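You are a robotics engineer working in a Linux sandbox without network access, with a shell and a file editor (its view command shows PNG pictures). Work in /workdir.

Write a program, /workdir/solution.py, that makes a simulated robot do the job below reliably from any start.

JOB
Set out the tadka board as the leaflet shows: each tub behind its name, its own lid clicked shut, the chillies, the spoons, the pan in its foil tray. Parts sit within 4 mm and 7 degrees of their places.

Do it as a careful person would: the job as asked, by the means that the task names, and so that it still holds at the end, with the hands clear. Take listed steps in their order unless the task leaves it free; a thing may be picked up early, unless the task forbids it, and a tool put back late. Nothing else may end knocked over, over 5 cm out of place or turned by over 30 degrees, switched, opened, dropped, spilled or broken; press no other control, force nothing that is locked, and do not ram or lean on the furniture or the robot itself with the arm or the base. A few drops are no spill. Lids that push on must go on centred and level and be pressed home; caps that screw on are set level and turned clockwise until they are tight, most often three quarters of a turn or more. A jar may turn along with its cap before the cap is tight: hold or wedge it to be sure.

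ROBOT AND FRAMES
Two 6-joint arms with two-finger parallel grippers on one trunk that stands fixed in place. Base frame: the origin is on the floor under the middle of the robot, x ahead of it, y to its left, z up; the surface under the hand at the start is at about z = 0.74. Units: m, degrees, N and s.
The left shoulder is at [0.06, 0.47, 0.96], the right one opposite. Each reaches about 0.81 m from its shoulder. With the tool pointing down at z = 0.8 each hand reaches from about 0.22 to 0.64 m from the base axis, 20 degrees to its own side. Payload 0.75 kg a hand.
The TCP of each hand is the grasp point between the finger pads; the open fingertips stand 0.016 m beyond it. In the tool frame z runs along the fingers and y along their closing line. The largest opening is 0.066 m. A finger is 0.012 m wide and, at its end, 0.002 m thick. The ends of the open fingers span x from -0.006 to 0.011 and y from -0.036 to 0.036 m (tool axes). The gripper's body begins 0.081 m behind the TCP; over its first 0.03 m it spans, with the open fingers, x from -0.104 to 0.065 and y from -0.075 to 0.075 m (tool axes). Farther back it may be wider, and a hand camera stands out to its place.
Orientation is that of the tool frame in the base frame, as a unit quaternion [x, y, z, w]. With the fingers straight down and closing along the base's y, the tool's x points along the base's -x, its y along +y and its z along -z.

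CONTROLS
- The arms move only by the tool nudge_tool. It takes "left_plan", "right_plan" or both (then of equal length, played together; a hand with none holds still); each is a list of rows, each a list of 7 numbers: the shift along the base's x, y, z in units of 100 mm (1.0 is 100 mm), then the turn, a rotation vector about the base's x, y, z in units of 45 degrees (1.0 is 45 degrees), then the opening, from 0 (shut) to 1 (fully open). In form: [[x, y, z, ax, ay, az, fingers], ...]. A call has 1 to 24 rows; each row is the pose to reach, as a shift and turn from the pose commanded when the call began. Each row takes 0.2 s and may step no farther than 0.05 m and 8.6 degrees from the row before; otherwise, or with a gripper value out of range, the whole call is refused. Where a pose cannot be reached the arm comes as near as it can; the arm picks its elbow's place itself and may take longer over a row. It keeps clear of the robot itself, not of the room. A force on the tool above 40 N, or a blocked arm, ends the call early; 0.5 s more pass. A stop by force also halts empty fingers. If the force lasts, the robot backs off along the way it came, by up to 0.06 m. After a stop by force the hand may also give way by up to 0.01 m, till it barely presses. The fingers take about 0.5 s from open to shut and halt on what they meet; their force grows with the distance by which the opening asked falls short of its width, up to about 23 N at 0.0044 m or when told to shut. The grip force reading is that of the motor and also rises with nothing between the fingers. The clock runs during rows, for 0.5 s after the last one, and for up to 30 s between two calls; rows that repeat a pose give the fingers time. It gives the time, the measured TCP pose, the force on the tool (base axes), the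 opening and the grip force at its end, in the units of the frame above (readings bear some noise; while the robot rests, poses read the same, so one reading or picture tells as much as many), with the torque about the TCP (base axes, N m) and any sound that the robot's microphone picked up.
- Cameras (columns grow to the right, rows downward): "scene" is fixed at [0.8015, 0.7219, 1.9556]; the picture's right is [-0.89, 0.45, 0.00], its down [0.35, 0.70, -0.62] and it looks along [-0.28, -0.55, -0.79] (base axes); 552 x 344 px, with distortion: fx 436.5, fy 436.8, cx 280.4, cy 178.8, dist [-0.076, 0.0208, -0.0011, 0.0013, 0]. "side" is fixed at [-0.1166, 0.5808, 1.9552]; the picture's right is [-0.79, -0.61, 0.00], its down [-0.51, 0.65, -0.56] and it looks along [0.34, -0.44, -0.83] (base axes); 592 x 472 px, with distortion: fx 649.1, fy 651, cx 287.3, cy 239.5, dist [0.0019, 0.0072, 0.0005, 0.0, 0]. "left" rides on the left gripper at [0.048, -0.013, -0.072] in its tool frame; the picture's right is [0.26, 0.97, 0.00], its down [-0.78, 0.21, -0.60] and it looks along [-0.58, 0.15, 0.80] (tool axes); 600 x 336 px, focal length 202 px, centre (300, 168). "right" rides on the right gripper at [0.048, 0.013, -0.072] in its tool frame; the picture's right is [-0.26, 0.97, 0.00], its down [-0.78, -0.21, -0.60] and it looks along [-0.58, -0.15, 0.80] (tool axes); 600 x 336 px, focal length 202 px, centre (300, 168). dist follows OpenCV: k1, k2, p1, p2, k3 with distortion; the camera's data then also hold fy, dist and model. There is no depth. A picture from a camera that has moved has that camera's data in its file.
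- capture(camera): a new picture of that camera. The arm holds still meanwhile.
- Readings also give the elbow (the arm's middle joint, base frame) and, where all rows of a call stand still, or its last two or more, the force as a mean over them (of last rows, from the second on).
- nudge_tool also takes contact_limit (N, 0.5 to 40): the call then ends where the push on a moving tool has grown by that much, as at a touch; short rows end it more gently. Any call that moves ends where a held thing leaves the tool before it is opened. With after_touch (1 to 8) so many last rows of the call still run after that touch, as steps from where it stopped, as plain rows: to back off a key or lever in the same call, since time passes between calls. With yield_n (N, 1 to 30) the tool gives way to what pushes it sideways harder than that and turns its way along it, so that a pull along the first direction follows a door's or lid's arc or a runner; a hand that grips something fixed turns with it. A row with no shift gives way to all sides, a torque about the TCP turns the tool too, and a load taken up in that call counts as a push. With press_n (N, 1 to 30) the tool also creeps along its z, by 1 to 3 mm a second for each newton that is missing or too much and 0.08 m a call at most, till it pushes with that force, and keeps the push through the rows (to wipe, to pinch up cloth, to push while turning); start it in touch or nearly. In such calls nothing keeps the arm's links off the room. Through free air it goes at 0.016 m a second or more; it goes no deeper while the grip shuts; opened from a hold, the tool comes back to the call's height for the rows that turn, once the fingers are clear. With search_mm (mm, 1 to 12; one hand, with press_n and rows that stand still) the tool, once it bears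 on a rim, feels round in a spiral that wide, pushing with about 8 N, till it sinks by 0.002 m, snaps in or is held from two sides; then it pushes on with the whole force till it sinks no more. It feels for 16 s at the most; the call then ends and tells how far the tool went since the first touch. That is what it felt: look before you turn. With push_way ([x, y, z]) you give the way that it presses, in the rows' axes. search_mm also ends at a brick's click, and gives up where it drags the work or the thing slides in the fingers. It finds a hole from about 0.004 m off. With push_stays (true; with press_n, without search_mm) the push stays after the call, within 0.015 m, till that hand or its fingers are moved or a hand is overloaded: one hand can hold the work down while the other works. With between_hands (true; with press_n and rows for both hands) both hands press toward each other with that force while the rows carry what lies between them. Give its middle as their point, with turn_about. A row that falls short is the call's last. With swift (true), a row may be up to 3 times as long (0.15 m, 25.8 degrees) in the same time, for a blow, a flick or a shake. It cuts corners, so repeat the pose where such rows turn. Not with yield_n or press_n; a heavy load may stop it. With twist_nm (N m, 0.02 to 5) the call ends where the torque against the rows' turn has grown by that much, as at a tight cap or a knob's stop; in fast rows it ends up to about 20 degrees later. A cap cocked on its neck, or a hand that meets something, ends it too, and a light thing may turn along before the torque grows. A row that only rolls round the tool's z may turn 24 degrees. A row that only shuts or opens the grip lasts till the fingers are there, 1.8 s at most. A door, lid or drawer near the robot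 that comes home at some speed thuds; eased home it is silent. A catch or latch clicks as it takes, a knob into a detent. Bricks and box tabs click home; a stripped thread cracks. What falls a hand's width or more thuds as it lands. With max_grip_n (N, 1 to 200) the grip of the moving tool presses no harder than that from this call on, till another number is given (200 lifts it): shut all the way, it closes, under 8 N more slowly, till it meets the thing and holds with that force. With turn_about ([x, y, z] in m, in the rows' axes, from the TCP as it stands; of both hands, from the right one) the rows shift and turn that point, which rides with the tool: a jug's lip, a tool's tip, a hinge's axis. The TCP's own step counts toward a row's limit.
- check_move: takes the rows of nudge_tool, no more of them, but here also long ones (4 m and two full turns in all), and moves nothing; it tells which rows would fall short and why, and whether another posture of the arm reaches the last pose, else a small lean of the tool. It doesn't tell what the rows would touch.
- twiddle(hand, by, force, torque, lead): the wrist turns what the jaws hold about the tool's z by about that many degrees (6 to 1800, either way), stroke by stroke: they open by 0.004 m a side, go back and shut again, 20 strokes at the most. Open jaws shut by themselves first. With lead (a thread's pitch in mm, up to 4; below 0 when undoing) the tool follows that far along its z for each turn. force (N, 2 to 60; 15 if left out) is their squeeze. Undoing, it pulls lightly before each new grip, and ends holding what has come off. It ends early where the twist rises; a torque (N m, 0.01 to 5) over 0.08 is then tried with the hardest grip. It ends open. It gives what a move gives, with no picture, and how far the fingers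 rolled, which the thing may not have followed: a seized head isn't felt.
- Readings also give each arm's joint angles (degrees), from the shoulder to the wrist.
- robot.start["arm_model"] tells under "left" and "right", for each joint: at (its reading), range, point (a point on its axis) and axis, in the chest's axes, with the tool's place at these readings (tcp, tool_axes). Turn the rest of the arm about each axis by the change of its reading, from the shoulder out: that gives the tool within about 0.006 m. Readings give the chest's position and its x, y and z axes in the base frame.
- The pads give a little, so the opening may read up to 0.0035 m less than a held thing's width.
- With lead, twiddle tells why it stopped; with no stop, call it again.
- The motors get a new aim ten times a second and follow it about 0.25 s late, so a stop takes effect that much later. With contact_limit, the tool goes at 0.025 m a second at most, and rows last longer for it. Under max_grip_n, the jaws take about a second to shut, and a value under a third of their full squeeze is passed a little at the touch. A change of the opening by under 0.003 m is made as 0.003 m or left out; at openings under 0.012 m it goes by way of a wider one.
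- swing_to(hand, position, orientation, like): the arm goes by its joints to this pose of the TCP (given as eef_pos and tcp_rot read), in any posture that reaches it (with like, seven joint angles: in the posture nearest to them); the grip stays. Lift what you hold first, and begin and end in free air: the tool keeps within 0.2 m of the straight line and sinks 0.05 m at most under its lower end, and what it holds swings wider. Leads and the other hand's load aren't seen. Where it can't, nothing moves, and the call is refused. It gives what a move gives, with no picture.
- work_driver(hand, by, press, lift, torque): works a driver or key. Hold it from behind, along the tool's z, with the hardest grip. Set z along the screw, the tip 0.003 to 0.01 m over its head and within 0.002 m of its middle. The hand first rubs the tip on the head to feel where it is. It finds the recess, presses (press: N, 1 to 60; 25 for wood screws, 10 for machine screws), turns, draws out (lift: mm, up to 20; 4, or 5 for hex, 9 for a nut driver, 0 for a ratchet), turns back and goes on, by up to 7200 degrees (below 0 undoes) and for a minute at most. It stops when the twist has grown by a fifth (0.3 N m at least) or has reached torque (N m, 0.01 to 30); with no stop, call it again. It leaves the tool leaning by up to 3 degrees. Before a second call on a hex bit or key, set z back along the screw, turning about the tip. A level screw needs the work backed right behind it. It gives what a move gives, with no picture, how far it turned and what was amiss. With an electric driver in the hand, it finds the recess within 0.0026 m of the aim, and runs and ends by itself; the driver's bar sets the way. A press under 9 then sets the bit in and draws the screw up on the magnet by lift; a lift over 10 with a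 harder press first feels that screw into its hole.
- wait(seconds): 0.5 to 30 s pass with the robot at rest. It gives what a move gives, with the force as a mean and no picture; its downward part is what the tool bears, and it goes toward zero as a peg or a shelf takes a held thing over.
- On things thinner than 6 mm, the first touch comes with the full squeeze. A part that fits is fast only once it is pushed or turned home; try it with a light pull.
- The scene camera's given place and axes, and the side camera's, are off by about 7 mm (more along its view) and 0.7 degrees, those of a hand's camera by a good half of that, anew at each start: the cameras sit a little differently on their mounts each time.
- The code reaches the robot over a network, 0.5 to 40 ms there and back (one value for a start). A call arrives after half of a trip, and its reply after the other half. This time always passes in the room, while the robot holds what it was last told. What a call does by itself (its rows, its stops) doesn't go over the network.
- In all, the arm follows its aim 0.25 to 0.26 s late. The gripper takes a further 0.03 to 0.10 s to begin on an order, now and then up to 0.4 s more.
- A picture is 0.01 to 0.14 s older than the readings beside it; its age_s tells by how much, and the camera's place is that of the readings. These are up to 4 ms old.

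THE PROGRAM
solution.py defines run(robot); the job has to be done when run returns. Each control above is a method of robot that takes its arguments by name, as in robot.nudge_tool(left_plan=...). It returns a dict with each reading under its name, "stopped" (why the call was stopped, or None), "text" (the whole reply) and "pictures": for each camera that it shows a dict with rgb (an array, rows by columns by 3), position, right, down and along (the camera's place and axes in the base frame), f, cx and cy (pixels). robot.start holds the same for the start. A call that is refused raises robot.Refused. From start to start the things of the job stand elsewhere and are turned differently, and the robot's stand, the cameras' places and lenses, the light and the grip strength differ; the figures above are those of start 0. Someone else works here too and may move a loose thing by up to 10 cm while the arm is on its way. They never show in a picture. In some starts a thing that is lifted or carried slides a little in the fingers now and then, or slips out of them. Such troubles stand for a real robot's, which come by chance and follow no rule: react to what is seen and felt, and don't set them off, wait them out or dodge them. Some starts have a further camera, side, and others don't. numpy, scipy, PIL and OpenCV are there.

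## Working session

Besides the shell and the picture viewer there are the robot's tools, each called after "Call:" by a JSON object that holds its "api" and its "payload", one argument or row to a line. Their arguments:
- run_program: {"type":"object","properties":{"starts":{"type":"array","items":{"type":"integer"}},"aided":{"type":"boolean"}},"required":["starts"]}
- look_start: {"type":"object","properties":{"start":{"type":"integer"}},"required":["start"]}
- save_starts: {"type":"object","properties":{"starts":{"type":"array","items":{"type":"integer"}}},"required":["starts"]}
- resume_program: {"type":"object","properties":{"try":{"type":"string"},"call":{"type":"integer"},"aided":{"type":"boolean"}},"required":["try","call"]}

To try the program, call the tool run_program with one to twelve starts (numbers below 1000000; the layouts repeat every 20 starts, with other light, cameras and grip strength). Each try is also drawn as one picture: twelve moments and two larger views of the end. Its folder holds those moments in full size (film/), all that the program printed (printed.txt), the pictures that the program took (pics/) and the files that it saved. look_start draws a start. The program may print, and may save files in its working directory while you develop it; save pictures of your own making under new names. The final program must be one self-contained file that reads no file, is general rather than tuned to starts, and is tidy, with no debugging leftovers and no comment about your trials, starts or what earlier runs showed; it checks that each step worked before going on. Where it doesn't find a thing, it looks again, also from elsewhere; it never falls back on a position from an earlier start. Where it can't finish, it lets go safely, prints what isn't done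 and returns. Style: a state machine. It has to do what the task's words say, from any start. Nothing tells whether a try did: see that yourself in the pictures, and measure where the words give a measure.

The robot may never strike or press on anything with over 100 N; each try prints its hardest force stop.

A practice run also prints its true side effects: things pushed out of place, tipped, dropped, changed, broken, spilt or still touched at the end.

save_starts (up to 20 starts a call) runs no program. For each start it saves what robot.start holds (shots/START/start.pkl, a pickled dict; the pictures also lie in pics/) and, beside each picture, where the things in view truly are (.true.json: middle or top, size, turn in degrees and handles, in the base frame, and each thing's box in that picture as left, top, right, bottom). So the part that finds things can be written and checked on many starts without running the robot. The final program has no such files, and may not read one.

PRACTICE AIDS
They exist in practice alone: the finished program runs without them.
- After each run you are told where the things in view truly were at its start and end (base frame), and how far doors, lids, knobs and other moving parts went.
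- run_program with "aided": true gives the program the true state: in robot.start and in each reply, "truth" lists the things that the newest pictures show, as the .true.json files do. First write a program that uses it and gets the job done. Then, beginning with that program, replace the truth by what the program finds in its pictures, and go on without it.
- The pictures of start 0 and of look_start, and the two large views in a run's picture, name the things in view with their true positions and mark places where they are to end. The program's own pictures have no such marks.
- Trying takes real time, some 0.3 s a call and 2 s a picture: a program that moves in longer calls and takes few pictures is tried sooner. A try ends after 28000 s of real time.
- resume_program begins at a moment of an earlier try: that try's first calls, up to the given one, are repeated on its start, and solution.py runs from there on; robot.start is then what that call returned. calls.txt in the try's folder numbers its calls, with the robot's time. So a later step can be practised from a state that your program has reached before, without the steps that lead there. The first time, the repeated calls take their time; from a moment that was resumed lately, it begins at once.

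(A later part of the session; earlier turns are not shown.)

View /workdir/view/a.png

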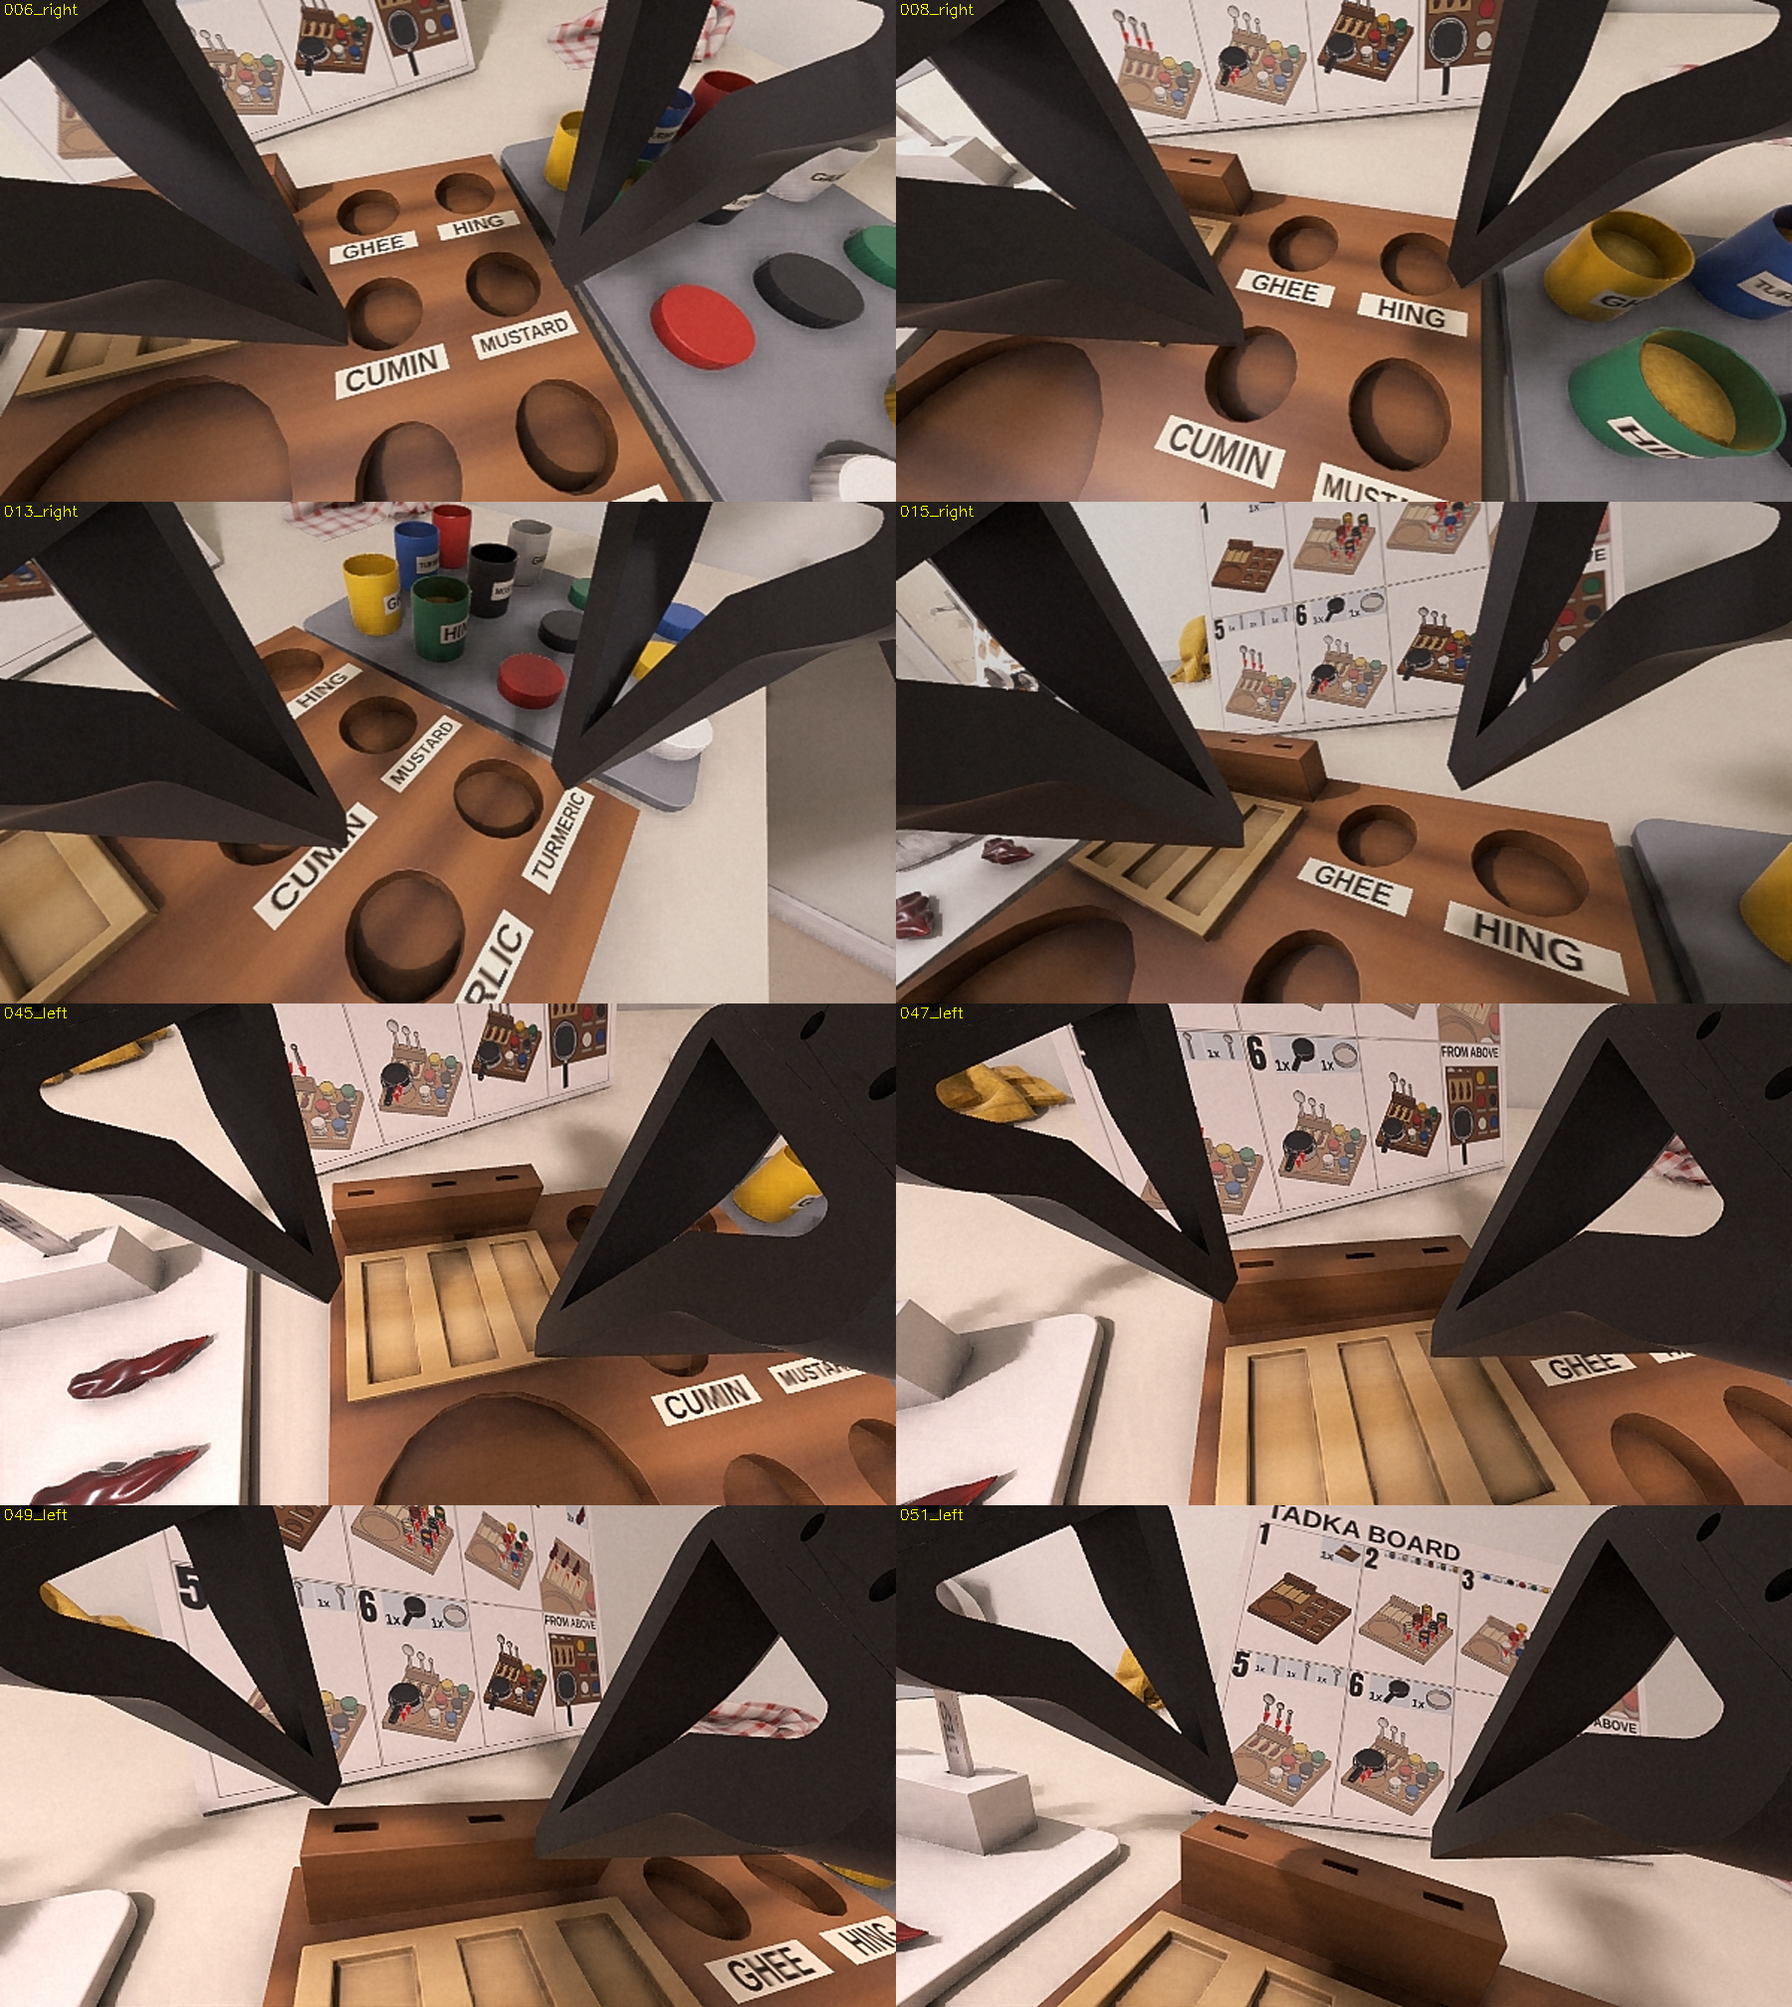

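```bash
cd /workdir; cat > tools/rect.py <<'E'
import numpy as np, cv2, json, glob, pickle
def proj(c,P):
    q=(P-np.array(c['position']))@np.array([c['right'],c['down'],c['along']]).T
    x=q[...,0]/q[...,2]; y=q[...,1]/q[...,2]
    if 'dist' in c:
        k1,k2,p1,p2,k3=c['dist']; r=x*x+y*y; k=1+r*(k1+r*(k2+r*k3))
        x,y=x*k+2*p1*x*y+p2*(r+2*x*x), y*k+p1*(r+2*y*y)+2*p2*x*y
    return np.stack([x*c['f']+c['cx'],y*c.get('fy',c['f'])+c['cy']],-1)
def rect(c,org,yaw,z,half=0.17,res=0.0004):
    g=np.arange(-half,half,res); X,Y=np.meshgrid(g,-g); a=np.radians(yaw)
    P=np.stack([org[0]+X*np.cos(a)-Y*np.sin(a),org[1]+X*np.sin(a)+Y*np.cos(a),X*0+z],-1)
    uv=(proj(c,P)-0.5).astype(np.float32)
    return cv2.remap(c['rgb'],uv[...,0],uv[...,1],cv2.INTER_CUBIC)
def truth(s):
    return json.load(open(f'/workdir/shots/{s}/pics/000_scene.true.json'))['things']
def pic(f):
    c=json.load(open(f[:-4]+'.json')); c['rgb']=cv2.imread(f)[...,::-1].copy(); return c
E
python3 - <<'E'
import sys; sys.path.insert(0,'/workdir/tools')
from rect import *; from mont import *
ims=[]
for s in (2,14):
    b=truth(s)[0]; im=rect(load(s)['pictures']['side'],b['centre'],b['yaw'],0.765)
    for k in range(-16,17,2):
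        p=int(425+k*25); cv2.line(im,(p,0),(p,8),(0,0,255),1); cv2.putText(im,str(k*10),(p-12,20),0,0.35,(0,0,255)); cv2.line(im,(0,850-p),(8,850-p),(0,0,255),1); cv2.putText(im,str(k*10),(10,850-p+4),0,0.35,(0,0,255))
    ims.append(im)
save('a',np.hstack(ims))
E
```

```text
(no output)
```

View /workdir/view/a.png

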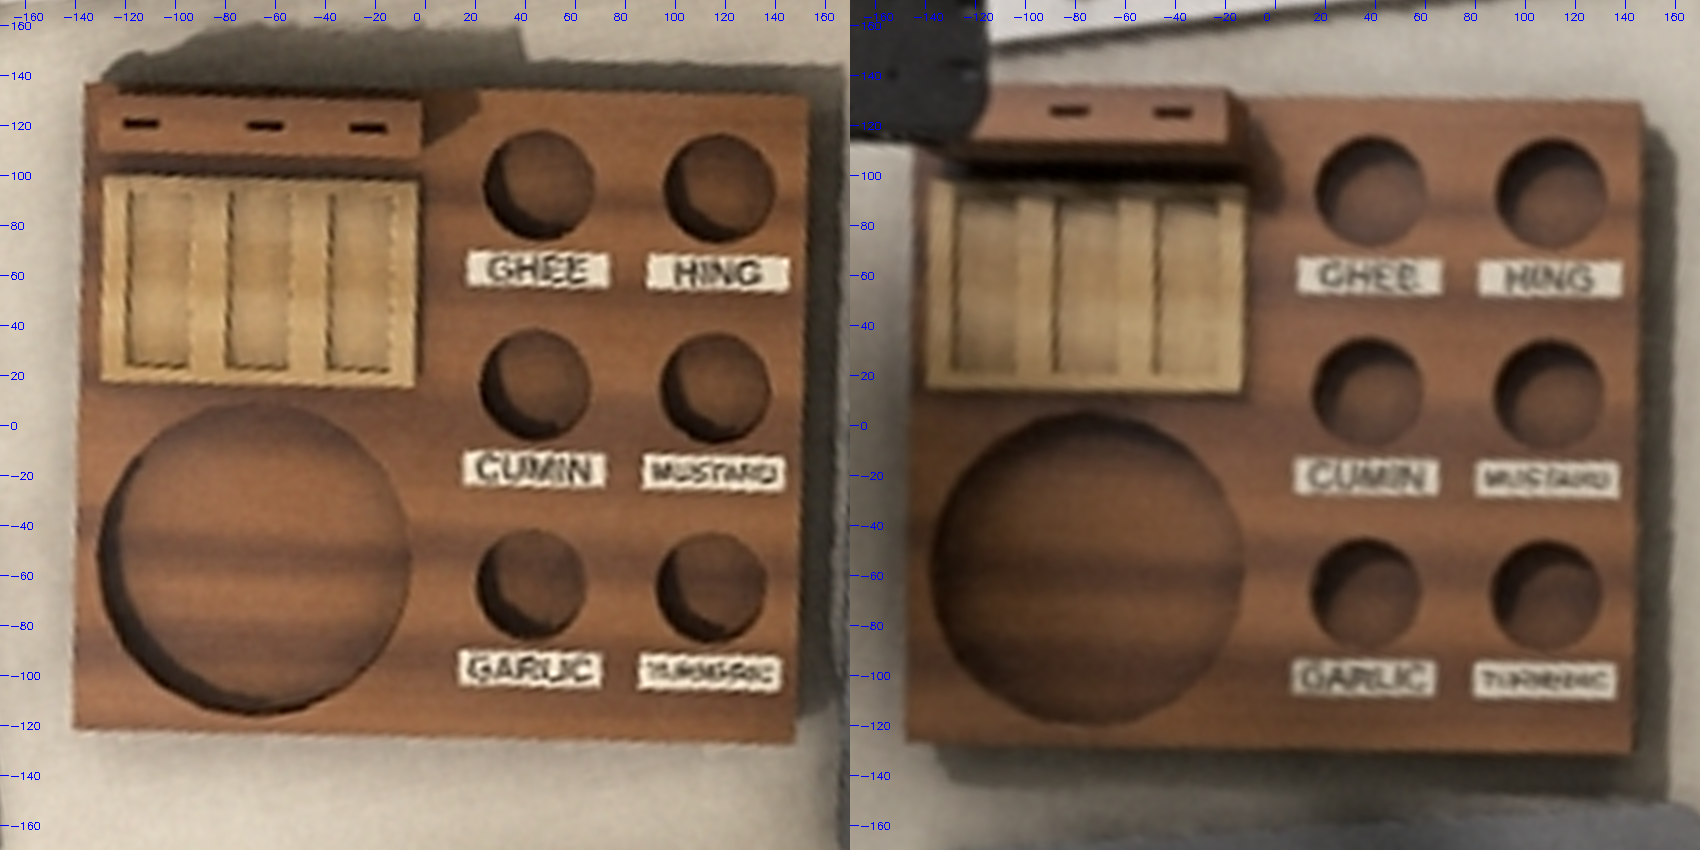

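```bash
cd /workdir; python3 - <<'E'
import cv2,numpy as np
ims=[]
for f in ['021_right','027_right','036_right','059_left','066_left','075_left']:
    im=cv2.imread(f'runs/005_start0/pics/{f}.png')
    im=np.clip((im/255.)**0.55*255,0,255).astype(np.uint8)
    im=cv2.resize(im,None,fx=1.6,fy=1.6,interpolation=cv2.INTER_CUBIC)
    for x in range(0,600,50): cv2.putText(im,str(x),(int(x*1.6),10),0,0.4,(0,0,255)); cv2.line(im,(int(x*1.6),0),(int(x*1.6),14),(0,0,255))
    for y in range(50,336,50): cv2.putText(im,str(y),(0,int(y*1.6)),0,0.4,(0,0,255)); cv2.line(im,(0,int(y*1.6)),(14,int(y*1.6)),(0,0,255))
    ims.append(im)
cv2.imwrite('view/a.png',np.hstack([np.vstack(ims[:3]),np.vstack(ims[3:])]))
E
```

```text
(no output)
```

View /workdir/view/a.png

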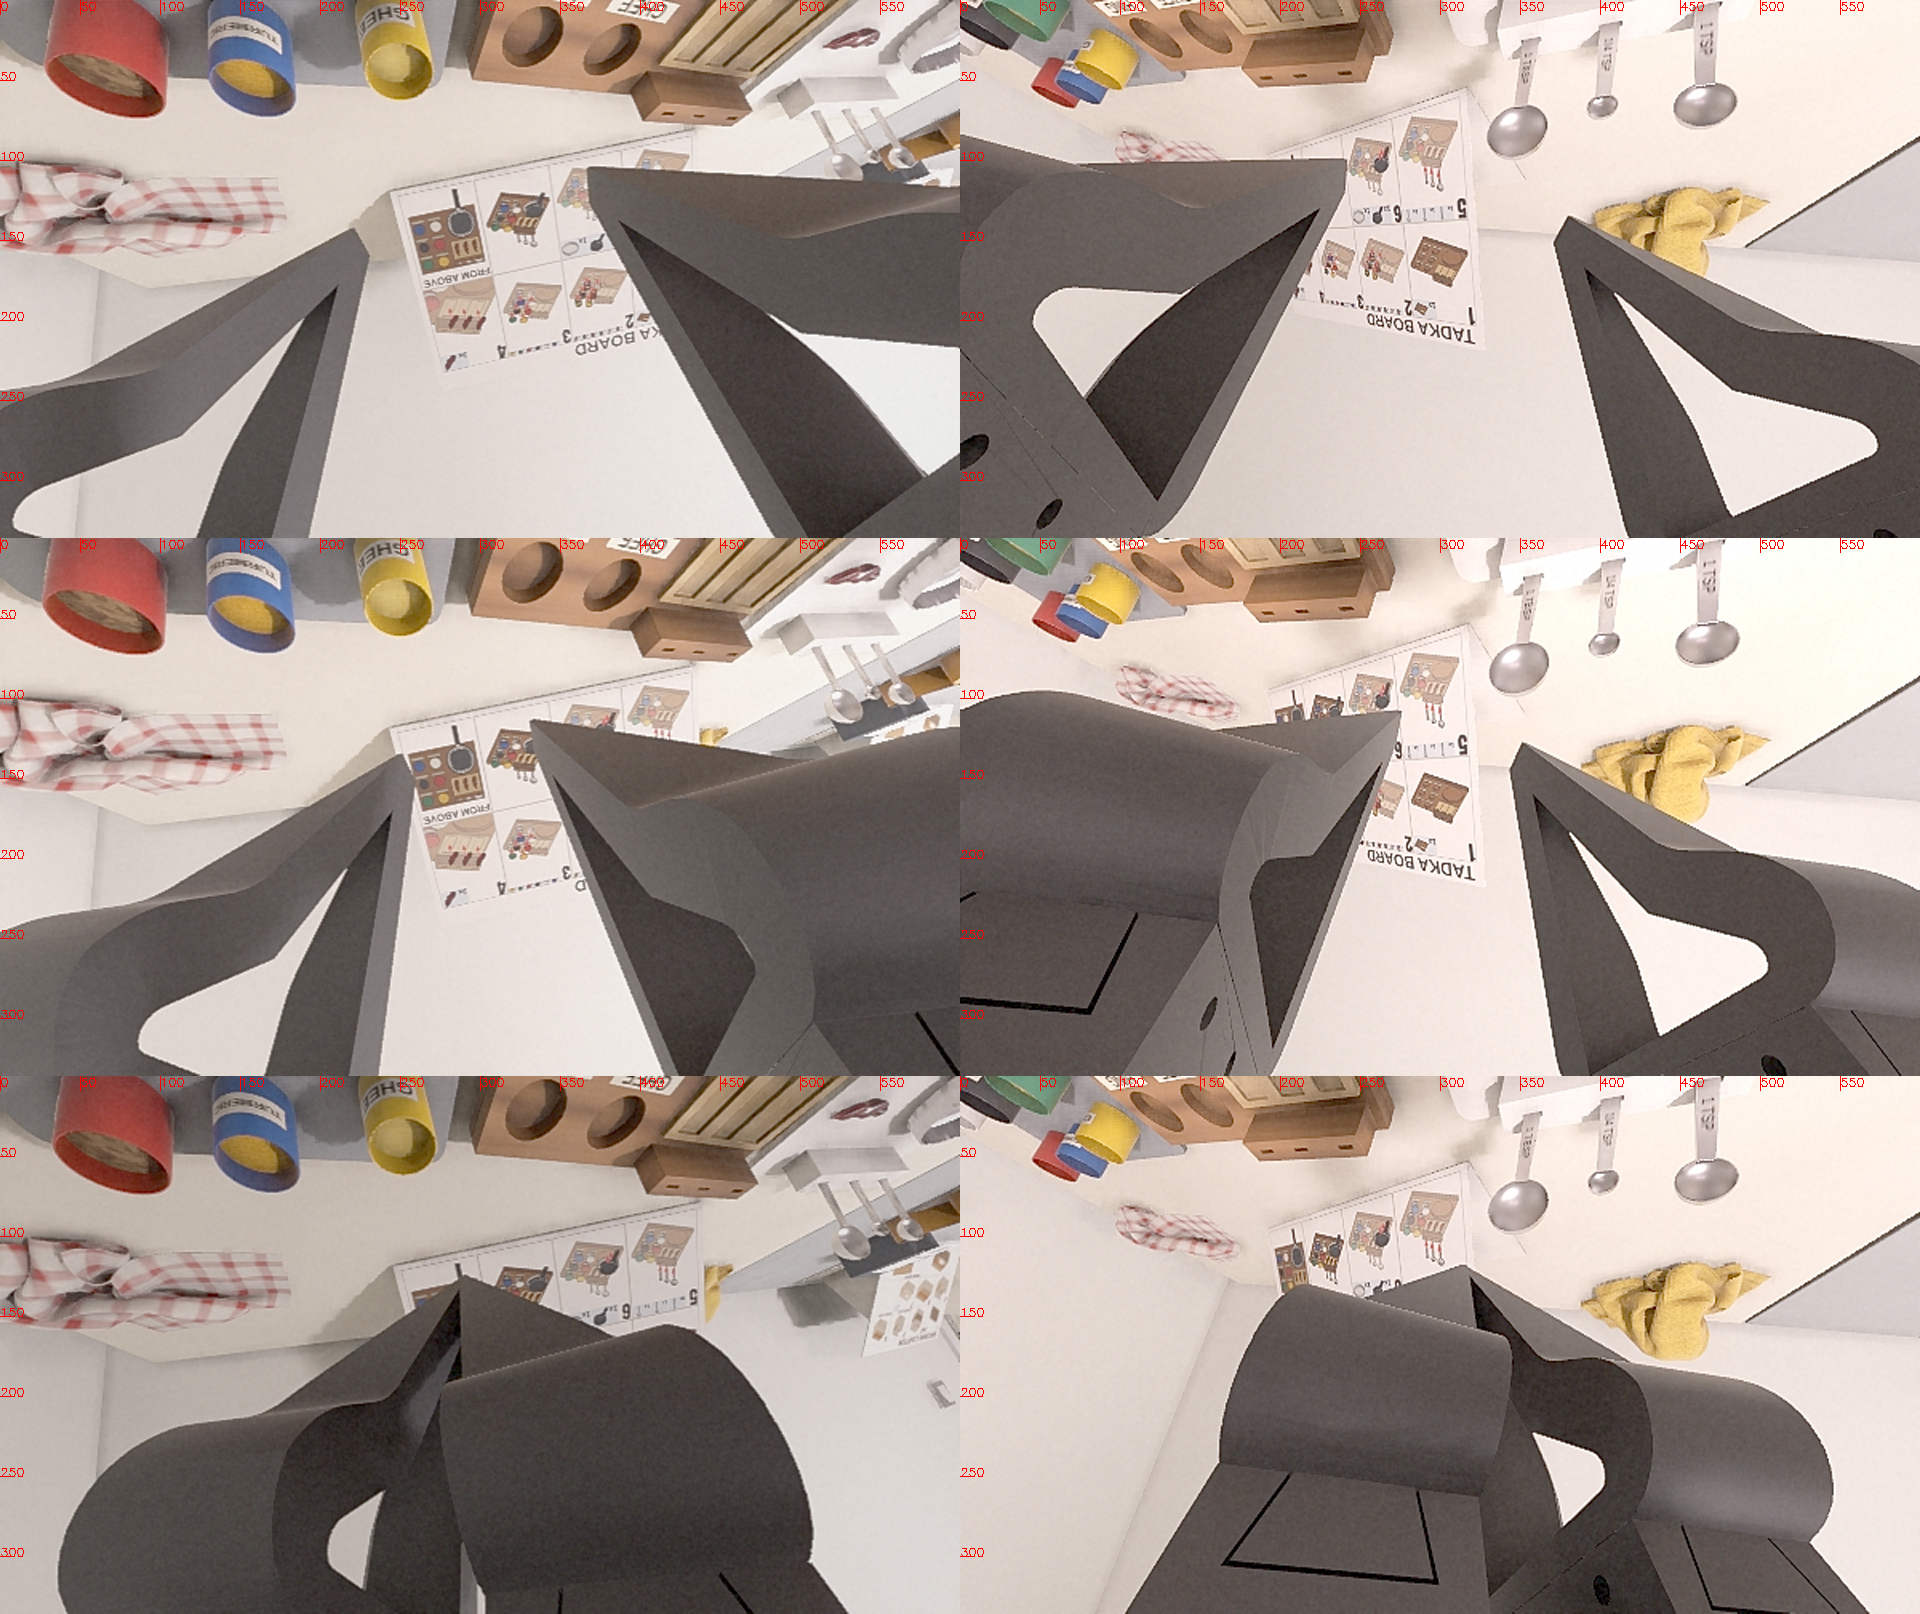

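```bash
cd /workdir; python3 - <<'E'
import sys; sys.path.insert(0,'/workdir/tools')
from rect import *; from mont import *
from scipy.spatial.transform import Rotation as Rot
# nominal mount from the readings
for h in ('left','right'):
    Ps=[];Rs=[]
    for s in range(20):
        d=load(s); c=d['pictures'][h]; R=Rot.from_quat(d[h+'_tcp_rot']).as_matrix()
        Ps.append(R.T@(c['position']-d[h+'_eef_pos'])); Rs.append(np.array([c['right'],c['down'],c['along']])@R)
    print(h,np.mean(Ps,0).round(4),np.std(Ps,0).round(4),np.mean(Rs,0).round(4),np.std(Rs,0).max())
    globals()[h]=(np.mean(Ps,0),np.mean(Rs,0))
ims=[]
for s in (2,5):
  for h,sg in (('left',1),('right',-1)):
    P,R=globals()[h]; c=dict(load(s)['pictures'][h]); c.update(position=P,right=R[0],down=R[1],along=R[2])
    X,Z=np.meshgrid(np.arange(-.045,.045,.0002),np.arange(-.085,.025,.0002))
    uv=(proj(c,np.stack([X,X*0+sg*0.033,Z],-1))-.5).astype(np.float32)
    im=cv2.remap(c['rgb'],uv[...,0],uv[...,1],cv2.INTER_CUBIC); im=np.clip((im/255.)**0.5*255,0,255).astype(np.uint8)
    for k in range(-40,41,10): cv2.line(im,(225+k*5,0),(225+k*5,550),(255,255,0) if k else (255,0,0),1)
    for k in range(-80,21,10): cv2.line(im,(0,425+k*5),(450,425+k*5),(255,255,0) if k else (255,0,0),1)
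    ims.append(im)
save('a',np.hstack(ims))
E
```

```text
left [ 0.0482 -0.0129 -0.071 ] [0.0002 0.0002 0.0003] [[ 2.558e-01  9.667e-01  1.000e-04]
 [-7.762e-01  2.054e-01 -5.961e-01]
 [-5.762e-01  1.524e-01  8.030e-01]] 0.0011388674812320353
right [ 0.048   0.0128 -0.0724] [0.0004 0.0004 0.0006] [[-2.567e-01  9.665e-01  7.000e-04]
 [-7.760e-01 -2.057e-01 -5.962e-01]
 [-5.761e-01 -1.536e-01  8.028e-01]] 0.0010882676840855013
```

View /workdir/view/a.png

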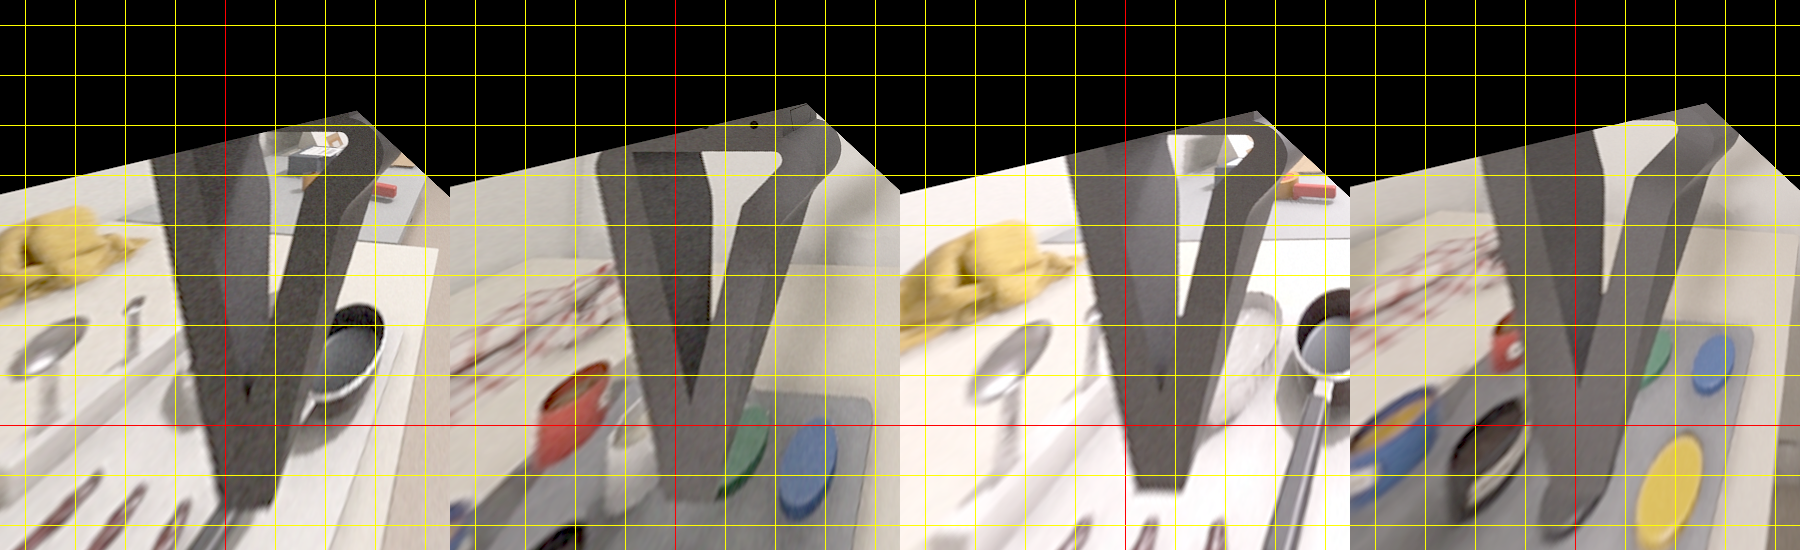

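```bash
cd /workdir; mkdir -p dev; cat > dev/ba_board.py <<'E'
import sys; sys.path.insert(0,'/workdir/tools')
from rect import *; from mont import *
from scipy.spatial.transform import Rotation as Rot
from scipy.optimize import least_squares
from scipy import ndimage
import glob
np.set_printoptions(precision=2,suppress=True,linewidth=160)
G=dict(wx1=38,wx2=110,wy1=92,wy2=12,wy3=-68,wr=22.3,lw=28.5,lh=7,ld=34,rx=-73,ry=-58,rr=62.5,tx0=-135,tx1=-9,ty0=13,ty1=96,th=6,
       g1=-112,g2=-72,g3=-32,gw=12.5,gy0=20,gy1=90,ax0=-136,ax1=-8,ay0=104,ay1=128,ah=38,s1=-120,s2=-70,s3=-29,sy=116,sw=7.2,sh=2,wd=12,rd=10,gd=3)
names=list(G)
def model(g):
    P=[];N=[];K=[];L=[]
    def seg(a,b,k,n,lab):
        a=np.array(a,float);b=np.array(b,float); t=(np.arange(n)+.5)/n*.9+.05
        P.append(a+t[:,None]*(b-a)); N.append(np.tile((b-a)/np.linalg.norm(b-a),(n,1))); K.extend([k]*n); L.extend([lab]*n)
    def box(x0,x1,y0,y1,z,k,n,m,lab):
        c=[(x0,y0,z),(x1,y0,z),(x1,y1,z),(x0,y1,z)]
        for i in range(4): seg(c[i],c[(i+1)%4],k,(n,m)[i%2],lab)
    def circ(x,y,z,r,k,n,lab):
        a=np.arange(n)*2*np.pi/n; P.append(np.c_[x+r*np.cos(a),y+r*np.sin(a),a*0+z]); N.append(np.c_[-np.sin(a),np.cos(a),a*0]); K.extend([k]*n); L.extend([lab]*n)
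    for x in (g['wx1'],g['wx2']):
        for y in (g['wy1'],g['wy2'],g['wy3']):
            circ(x,y,0,g['wr'],-1,36,'well'); box(x-g['lw'],x+g['lw'],y-g['ld']-g['lh'],y-g['ld']+g['lh'],0,1,10,4,'label')
    circ(g['rx'],g['ry'],0,g['rr'],-1,72,'recess')
    box(g['tx0'],g['tx1'],g['ty0'],g['ty1'],g['th'],1,20,14,'tray')
    for x in ('g1','g2','g3'): box(g[x]-g['gw'],g[x]+g['gw'],g['gy0'],g['gy1'],g['th'],-1,5,12,'groove')
    box(g['ax0'],g['ax1'],g['ay0'],g['ay1'],g['ah'],0,20,6,'rail')
    for x in ('s1','s2','s3'): box(g[x]-g['sw'],g[x]+g['sw'],g['sy']-g['sh'],g['sy']+g['sh'],g['ah'],-1,6,2,'slot')
    box(-145,145,-130,130,0,0,40,40,'edge')
    return np.vstack(P),np.vstack(N),np.array(K),np.array(L)
def cam_of(x,c):
    R=Rot.from_rotvec(x[:3]).as_matrix()@c['R0']; return R,c['p0']+x[3:]
def pr(x,c,P):
    R,p=cam_of(x,c); q=(P-p)@R.T; return q[:,:2]/np.maximum(q[:,2:],1)*202.3+[299.5,167.5],q[:,2]
fs=sorted(glob.glob('/workdir/runs/005_start0/pics/0*_right.png'))[:8]+sorted(glob.glob('/workdir/runs/005_start0/pics/0*_left.png'))[:9]
Rb=Rot.from_euler('z',-92,degrees=True).as_matrix(); tb=np.array([444,-33,764.])
cams=[]
for f in fs:
    c=pic(f); R=np.array([c['right'],c['down'],c['along']]); R=Rot.from_matrix(R).as_matrix()
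    c['R0']=R@Rb; c['p0']=Rb.T@(np.array(c['position'])*1000-tb); c['x']=np.zeros(6); c['name']=f[-13:]
    im=c['rgb'].astype(np.float32); c['g']=cv2.GaussianBlur(im[...,1]*.6+im[...,2]*.4,(0,0),.7)
    b=cv2.GaussianBlur(im,(0,0),1); m=((b.max(2)<70)&(b[...,0]<1.35*b[...,2]+3)).astype(np.uint8); m=cv2.morphologyEx(m,cv2.MORPH_OPEN,np.ones((5,5)))
    c['mask']=cv2.dilate(m,np.ones((7,7)))
    cams.append(c)
def hidden(g,p,P):
    lo=np.array([g['ax0'],g['ay0'],0])+.5; hi=np.array([g['ax1'],g['ay1'],g['ah']])-.5; d=P-p
    t0=(lo-p)/d; t1=(hi-p)/d; a=np.minimum(t0,t1).max(1); b=np.maximum(t0,t1).min(1); return (a<b)&(a<1)
def measure(c,g,R,shift=False):
    P,T,K,L=model(g); uv,z=pr(c['x'],c,P); u2,_=pr(c['x'],c,P+T*.1); t=u2-uv; t/=np.linalg.norm(t,axis=1,keepdims=True)+1e-9; n=np.c_[t[:,1],-t[:,0]]
    ok=(z>20)&(uv[:,0]>4)&(uv[:,0]<595)&(uv[:,1]>4)&(uv[:,1]<331)&~hidden(g,cam_of(c['x'],c)[1],P)
    i=np.nonzero(ok)[0]
    if shift:
        lg=cv2.GaussianBlur(np.log(c['g']+10),(0,0),1.5); gy,gx=np.gradient(lg); gx[c['mask']>0]=0; gy[c['mask']>0]=0
        S=np.array([(a,b) for a in range(-36,37) for b in range(-36,37)]); q=np.rint(uv[i,None]+S).astype(int); x=q[...,0].clip(0,599); y=q[...,1].clip(0,335)
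        r=gx[y,x]*n[i,0,None]+gy[y,x]*n[i,1,None]; r=np.where(K[i,None]==0,abs(r),r*K[i,None]); s=np.tanh(r/.08).sum(0); return S[s.argmax()]
    i=i[c['mask'][uv[i,1].astype(int),uv[i,0].astype(int)]==0]
    k=np.arange(-R-1,R+1.1,.5); q=uv[i,None]+k[None,:,None]*n[i,None]
    v=ndimage.map_coordinates(c['g'],[q[...,1],q[...,0]],order=1,mode='nearest'); r=(v[:,2:]-v[:,:-2])/(v.mean(1,keepdims=True)+10); r=np.where(K[i,None]==0,abs(r),r*K[i,None]); k=k[1:-1]
    pk=(r[:,1:-1]>=r[:,2:])&(r[:,1:-1]>r[:,:-2]); sc=np.where(pk,np.tanh(r[:,1:-1]/.2)*np.exp(-.5*(k[1:-1]/(R*.7))**2),-1); j=sc.argmax(1)+1; a=np.arange(len(i))
    good=(sc.max(1)>0)&(r[a,j]>.06); d=k[j]+.25*(r[a,j-1]-r[a,j+1])/np.minimum(r[a,j-1]-2*r[a,j]+r[a,j+1],-1e-6)
    c['m']=(i[good],n[i][good],((uv[i]+d[:,None]*n[i])*n[i]).sum(1)[good]); c['nv']=len(i)
def res(x,c,P):
    i,n,d=c['m']; return (pr(x,c,P[i])[0]*n).sum(1)-d
def fitpose(c,g,sc):
    P=model(g)[0]; c['x']=least_squares(lambda x:np.r_[res(x,c,P),x[:3]/.1,x[3:]/20],c['x'],loss='cauchy',f_scale=sc,x_scale=[.01]*3+[1]*3).x
if __name__=='__main__':
  for c in cams:
    s=measure(c,G,0,True); c['x'][:3]=[-s[1]/230,s[0]/230,0]
    for R in (10,8,6,4,3,3): measure(c,G,R); fitpose(c,G,R/4)
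  for it,R in enumerate((5,4,3,3,2,2)):
    for c in cams: measure(c,G,R)
    g0=np.array([G[k] for k in names],float); ng=len(g0)
    def f(z):
        P=model(dict(zip(names,z[:ng])))[0]; return np.concatenate([res(z[ng+6*k:ng+6*k+6],c,P) for k,c in enumerate(cams)]+[(z[:ng]-g0)*.05])
    z=least_squares(f,np.r_[g0,np.concatenate([c['x'] for c in cams])],loss='cauchy',f_scale=max(.35,R/6),x_scale=np.r_[np.ones(ng),([.01]*3+[1]*3)*len(cams)],max_nfev=12).x
    G=dict(zip(names,z[:ng]))
    for k,c in enumerate(cams): c['x']=z[ng+6*k:ng+6*k+6]
  print({k:round(float(v),2) for k,v in G.items()})
  P,T,K,L=model(G); ims=[]
  for c in cams:
    r=res(c['x'],c,P); R,p=cam_of(c['x'],c)
    print(c['name'],c['nv'],(abs(r)<.7).sum(),np.median(abs(r)).round(2),'rot(base)',Rot.from_matrix(Rb@R.T@c['R0']@Rb.T).as_rotvec(degrees=True),'shift',Rb@c['x'][3:])
    im=up(c['rgb'],1.5); uv=pr(c['x'],c,P[c['m'][0]])[0]
    for u,e in zip(uv,r): cv2.circle(im,tuple(np.rint((u+.5)*1.5-.5).astype(int).tolist()),1,(0,255,0) if abs(e)<.7 else (255,0,0),-1)
    ims.append(im)
  save('a',np.vstack([np.hstack([ims[a],ims[b]]) for a,b in((2,3),(6,11),(13,14))]))
  pickle.dump((G,[(c['name'],*cam_of(c['x'],c)) for c in cams]),open('/workdir/dev/ba.pkl','wb'))
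E
time python3 dev/ba_board.py
```

```text
{'wx1': 37.99, 'wx2': 110.08, 'wy1': 92.02, 'wy2': 11.88, 'wy3': -68.15, 'wr': 22.38, 'lw': 28.18, 'lh': 6.66, 'ld': 33.38, 'rx': -73.13, 'ry': -60.15, 'rr': 63.11, 'tx0': -135.6, 'tx1': -10.83, 'ty0': 11.0, 'ty1': 92.97, 'th': 6.31, 'g1': -113.26, 'g2': -73.25, 'g3': -33.2, 'gw': 12.84, 'gy0': 16.64, 'gy1': 87.18, 'ax0': -135.46, 'ax1': -10.96, 'ay0': 102.91, 'ay1': 124.77, 'ah': 36.02, 's1': -119.24, 's2': -71.21, 's3': -31.1, 'sy': 114.09, 'sw': 7.33, 'sh': 1.88, 'wd': 12.0, 'rd': 10.0, 'gd': 3.0}
000_right.png 494 450 0.12 rot(base) [ 2.06  1.17 -2.15] shift [ 4.05 -1.86 -6.42]
003_right.png 662 642 0.12 rot(base) [ 1.83  1.61 -2.53] shift [ 3.52  0.55 -5.76]
006_right.png 455 438 0.11 rot(base) [ 1.79  1.29 -2.58] shift [ 5.39 -1.7  -5.22]
008_right.png 387 323 0.14 rot(base) [ 2.03  1.58 -2.57] shift [ 4.25  0.61 -5.86]
010_right.png 582 557 0.12 rot(base) [ 1.61  2.14 -2.44] shift [-1.26  1.03 -7.57]
013_right.png 329 317 0.13 rot(base) [ 1.35  0.88 -2.79] shift [ 6.16 -5.15 -5.58]
015_right.png 406 362 0.13 rot(base) [ 2.26  1.86 -2.59] shift [ 5.22  2.02 -4.25]
017_right.png 562 545 0.11 rot(base) [ 2.01  2.01 -2.31] shift [ 4.5   1.39 -5.02]
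/000_left.png 571 539 0.15 rot(base) [-2.11  2.26  0.26] shift [ 7.04 -0.96  5.32]
/040_left.png 543 533 0.14 rot(base) [-2.15  1.81  0.63] shift [ 3.53 -2.91  3.66]
/042_left.png 479 462 0.14 rot(base) [-2.18  1.91  0.72] shift [ 6.41 -1.83  5.45]
/045_left.png 453 408 0.15 rot(base) [-2.22  1.77  0.62] shift [ 3.91 -3.78  3.76]
/047_left.png 326 284 0.13 rot(base) [-2.17  1.63  0.76] shift [ 4.08 -3.53  5.07]
/049_left.png 267 241 0.14 rot(base) [-2.07  1.23  1.01] shift [ 3.18 -3.24  5.59]
/051_left.png 155 152 0.11 rot(base) [-1.81  2.2   0.97] shift [ 5.72 -0.5   6.31]
/054_left.png 632 618 0.11 rot(base) [-2.21  1.49  0.68] shift [-2.84 -3.76  1.71]
/056_left.png 612 559 0.13 rot(base) [-1.96  1.84  1.03] shift [ 0.81 -5.28  3.43]
real	0m22.762s
user	0m24.983s
sys	0m1.086s
```

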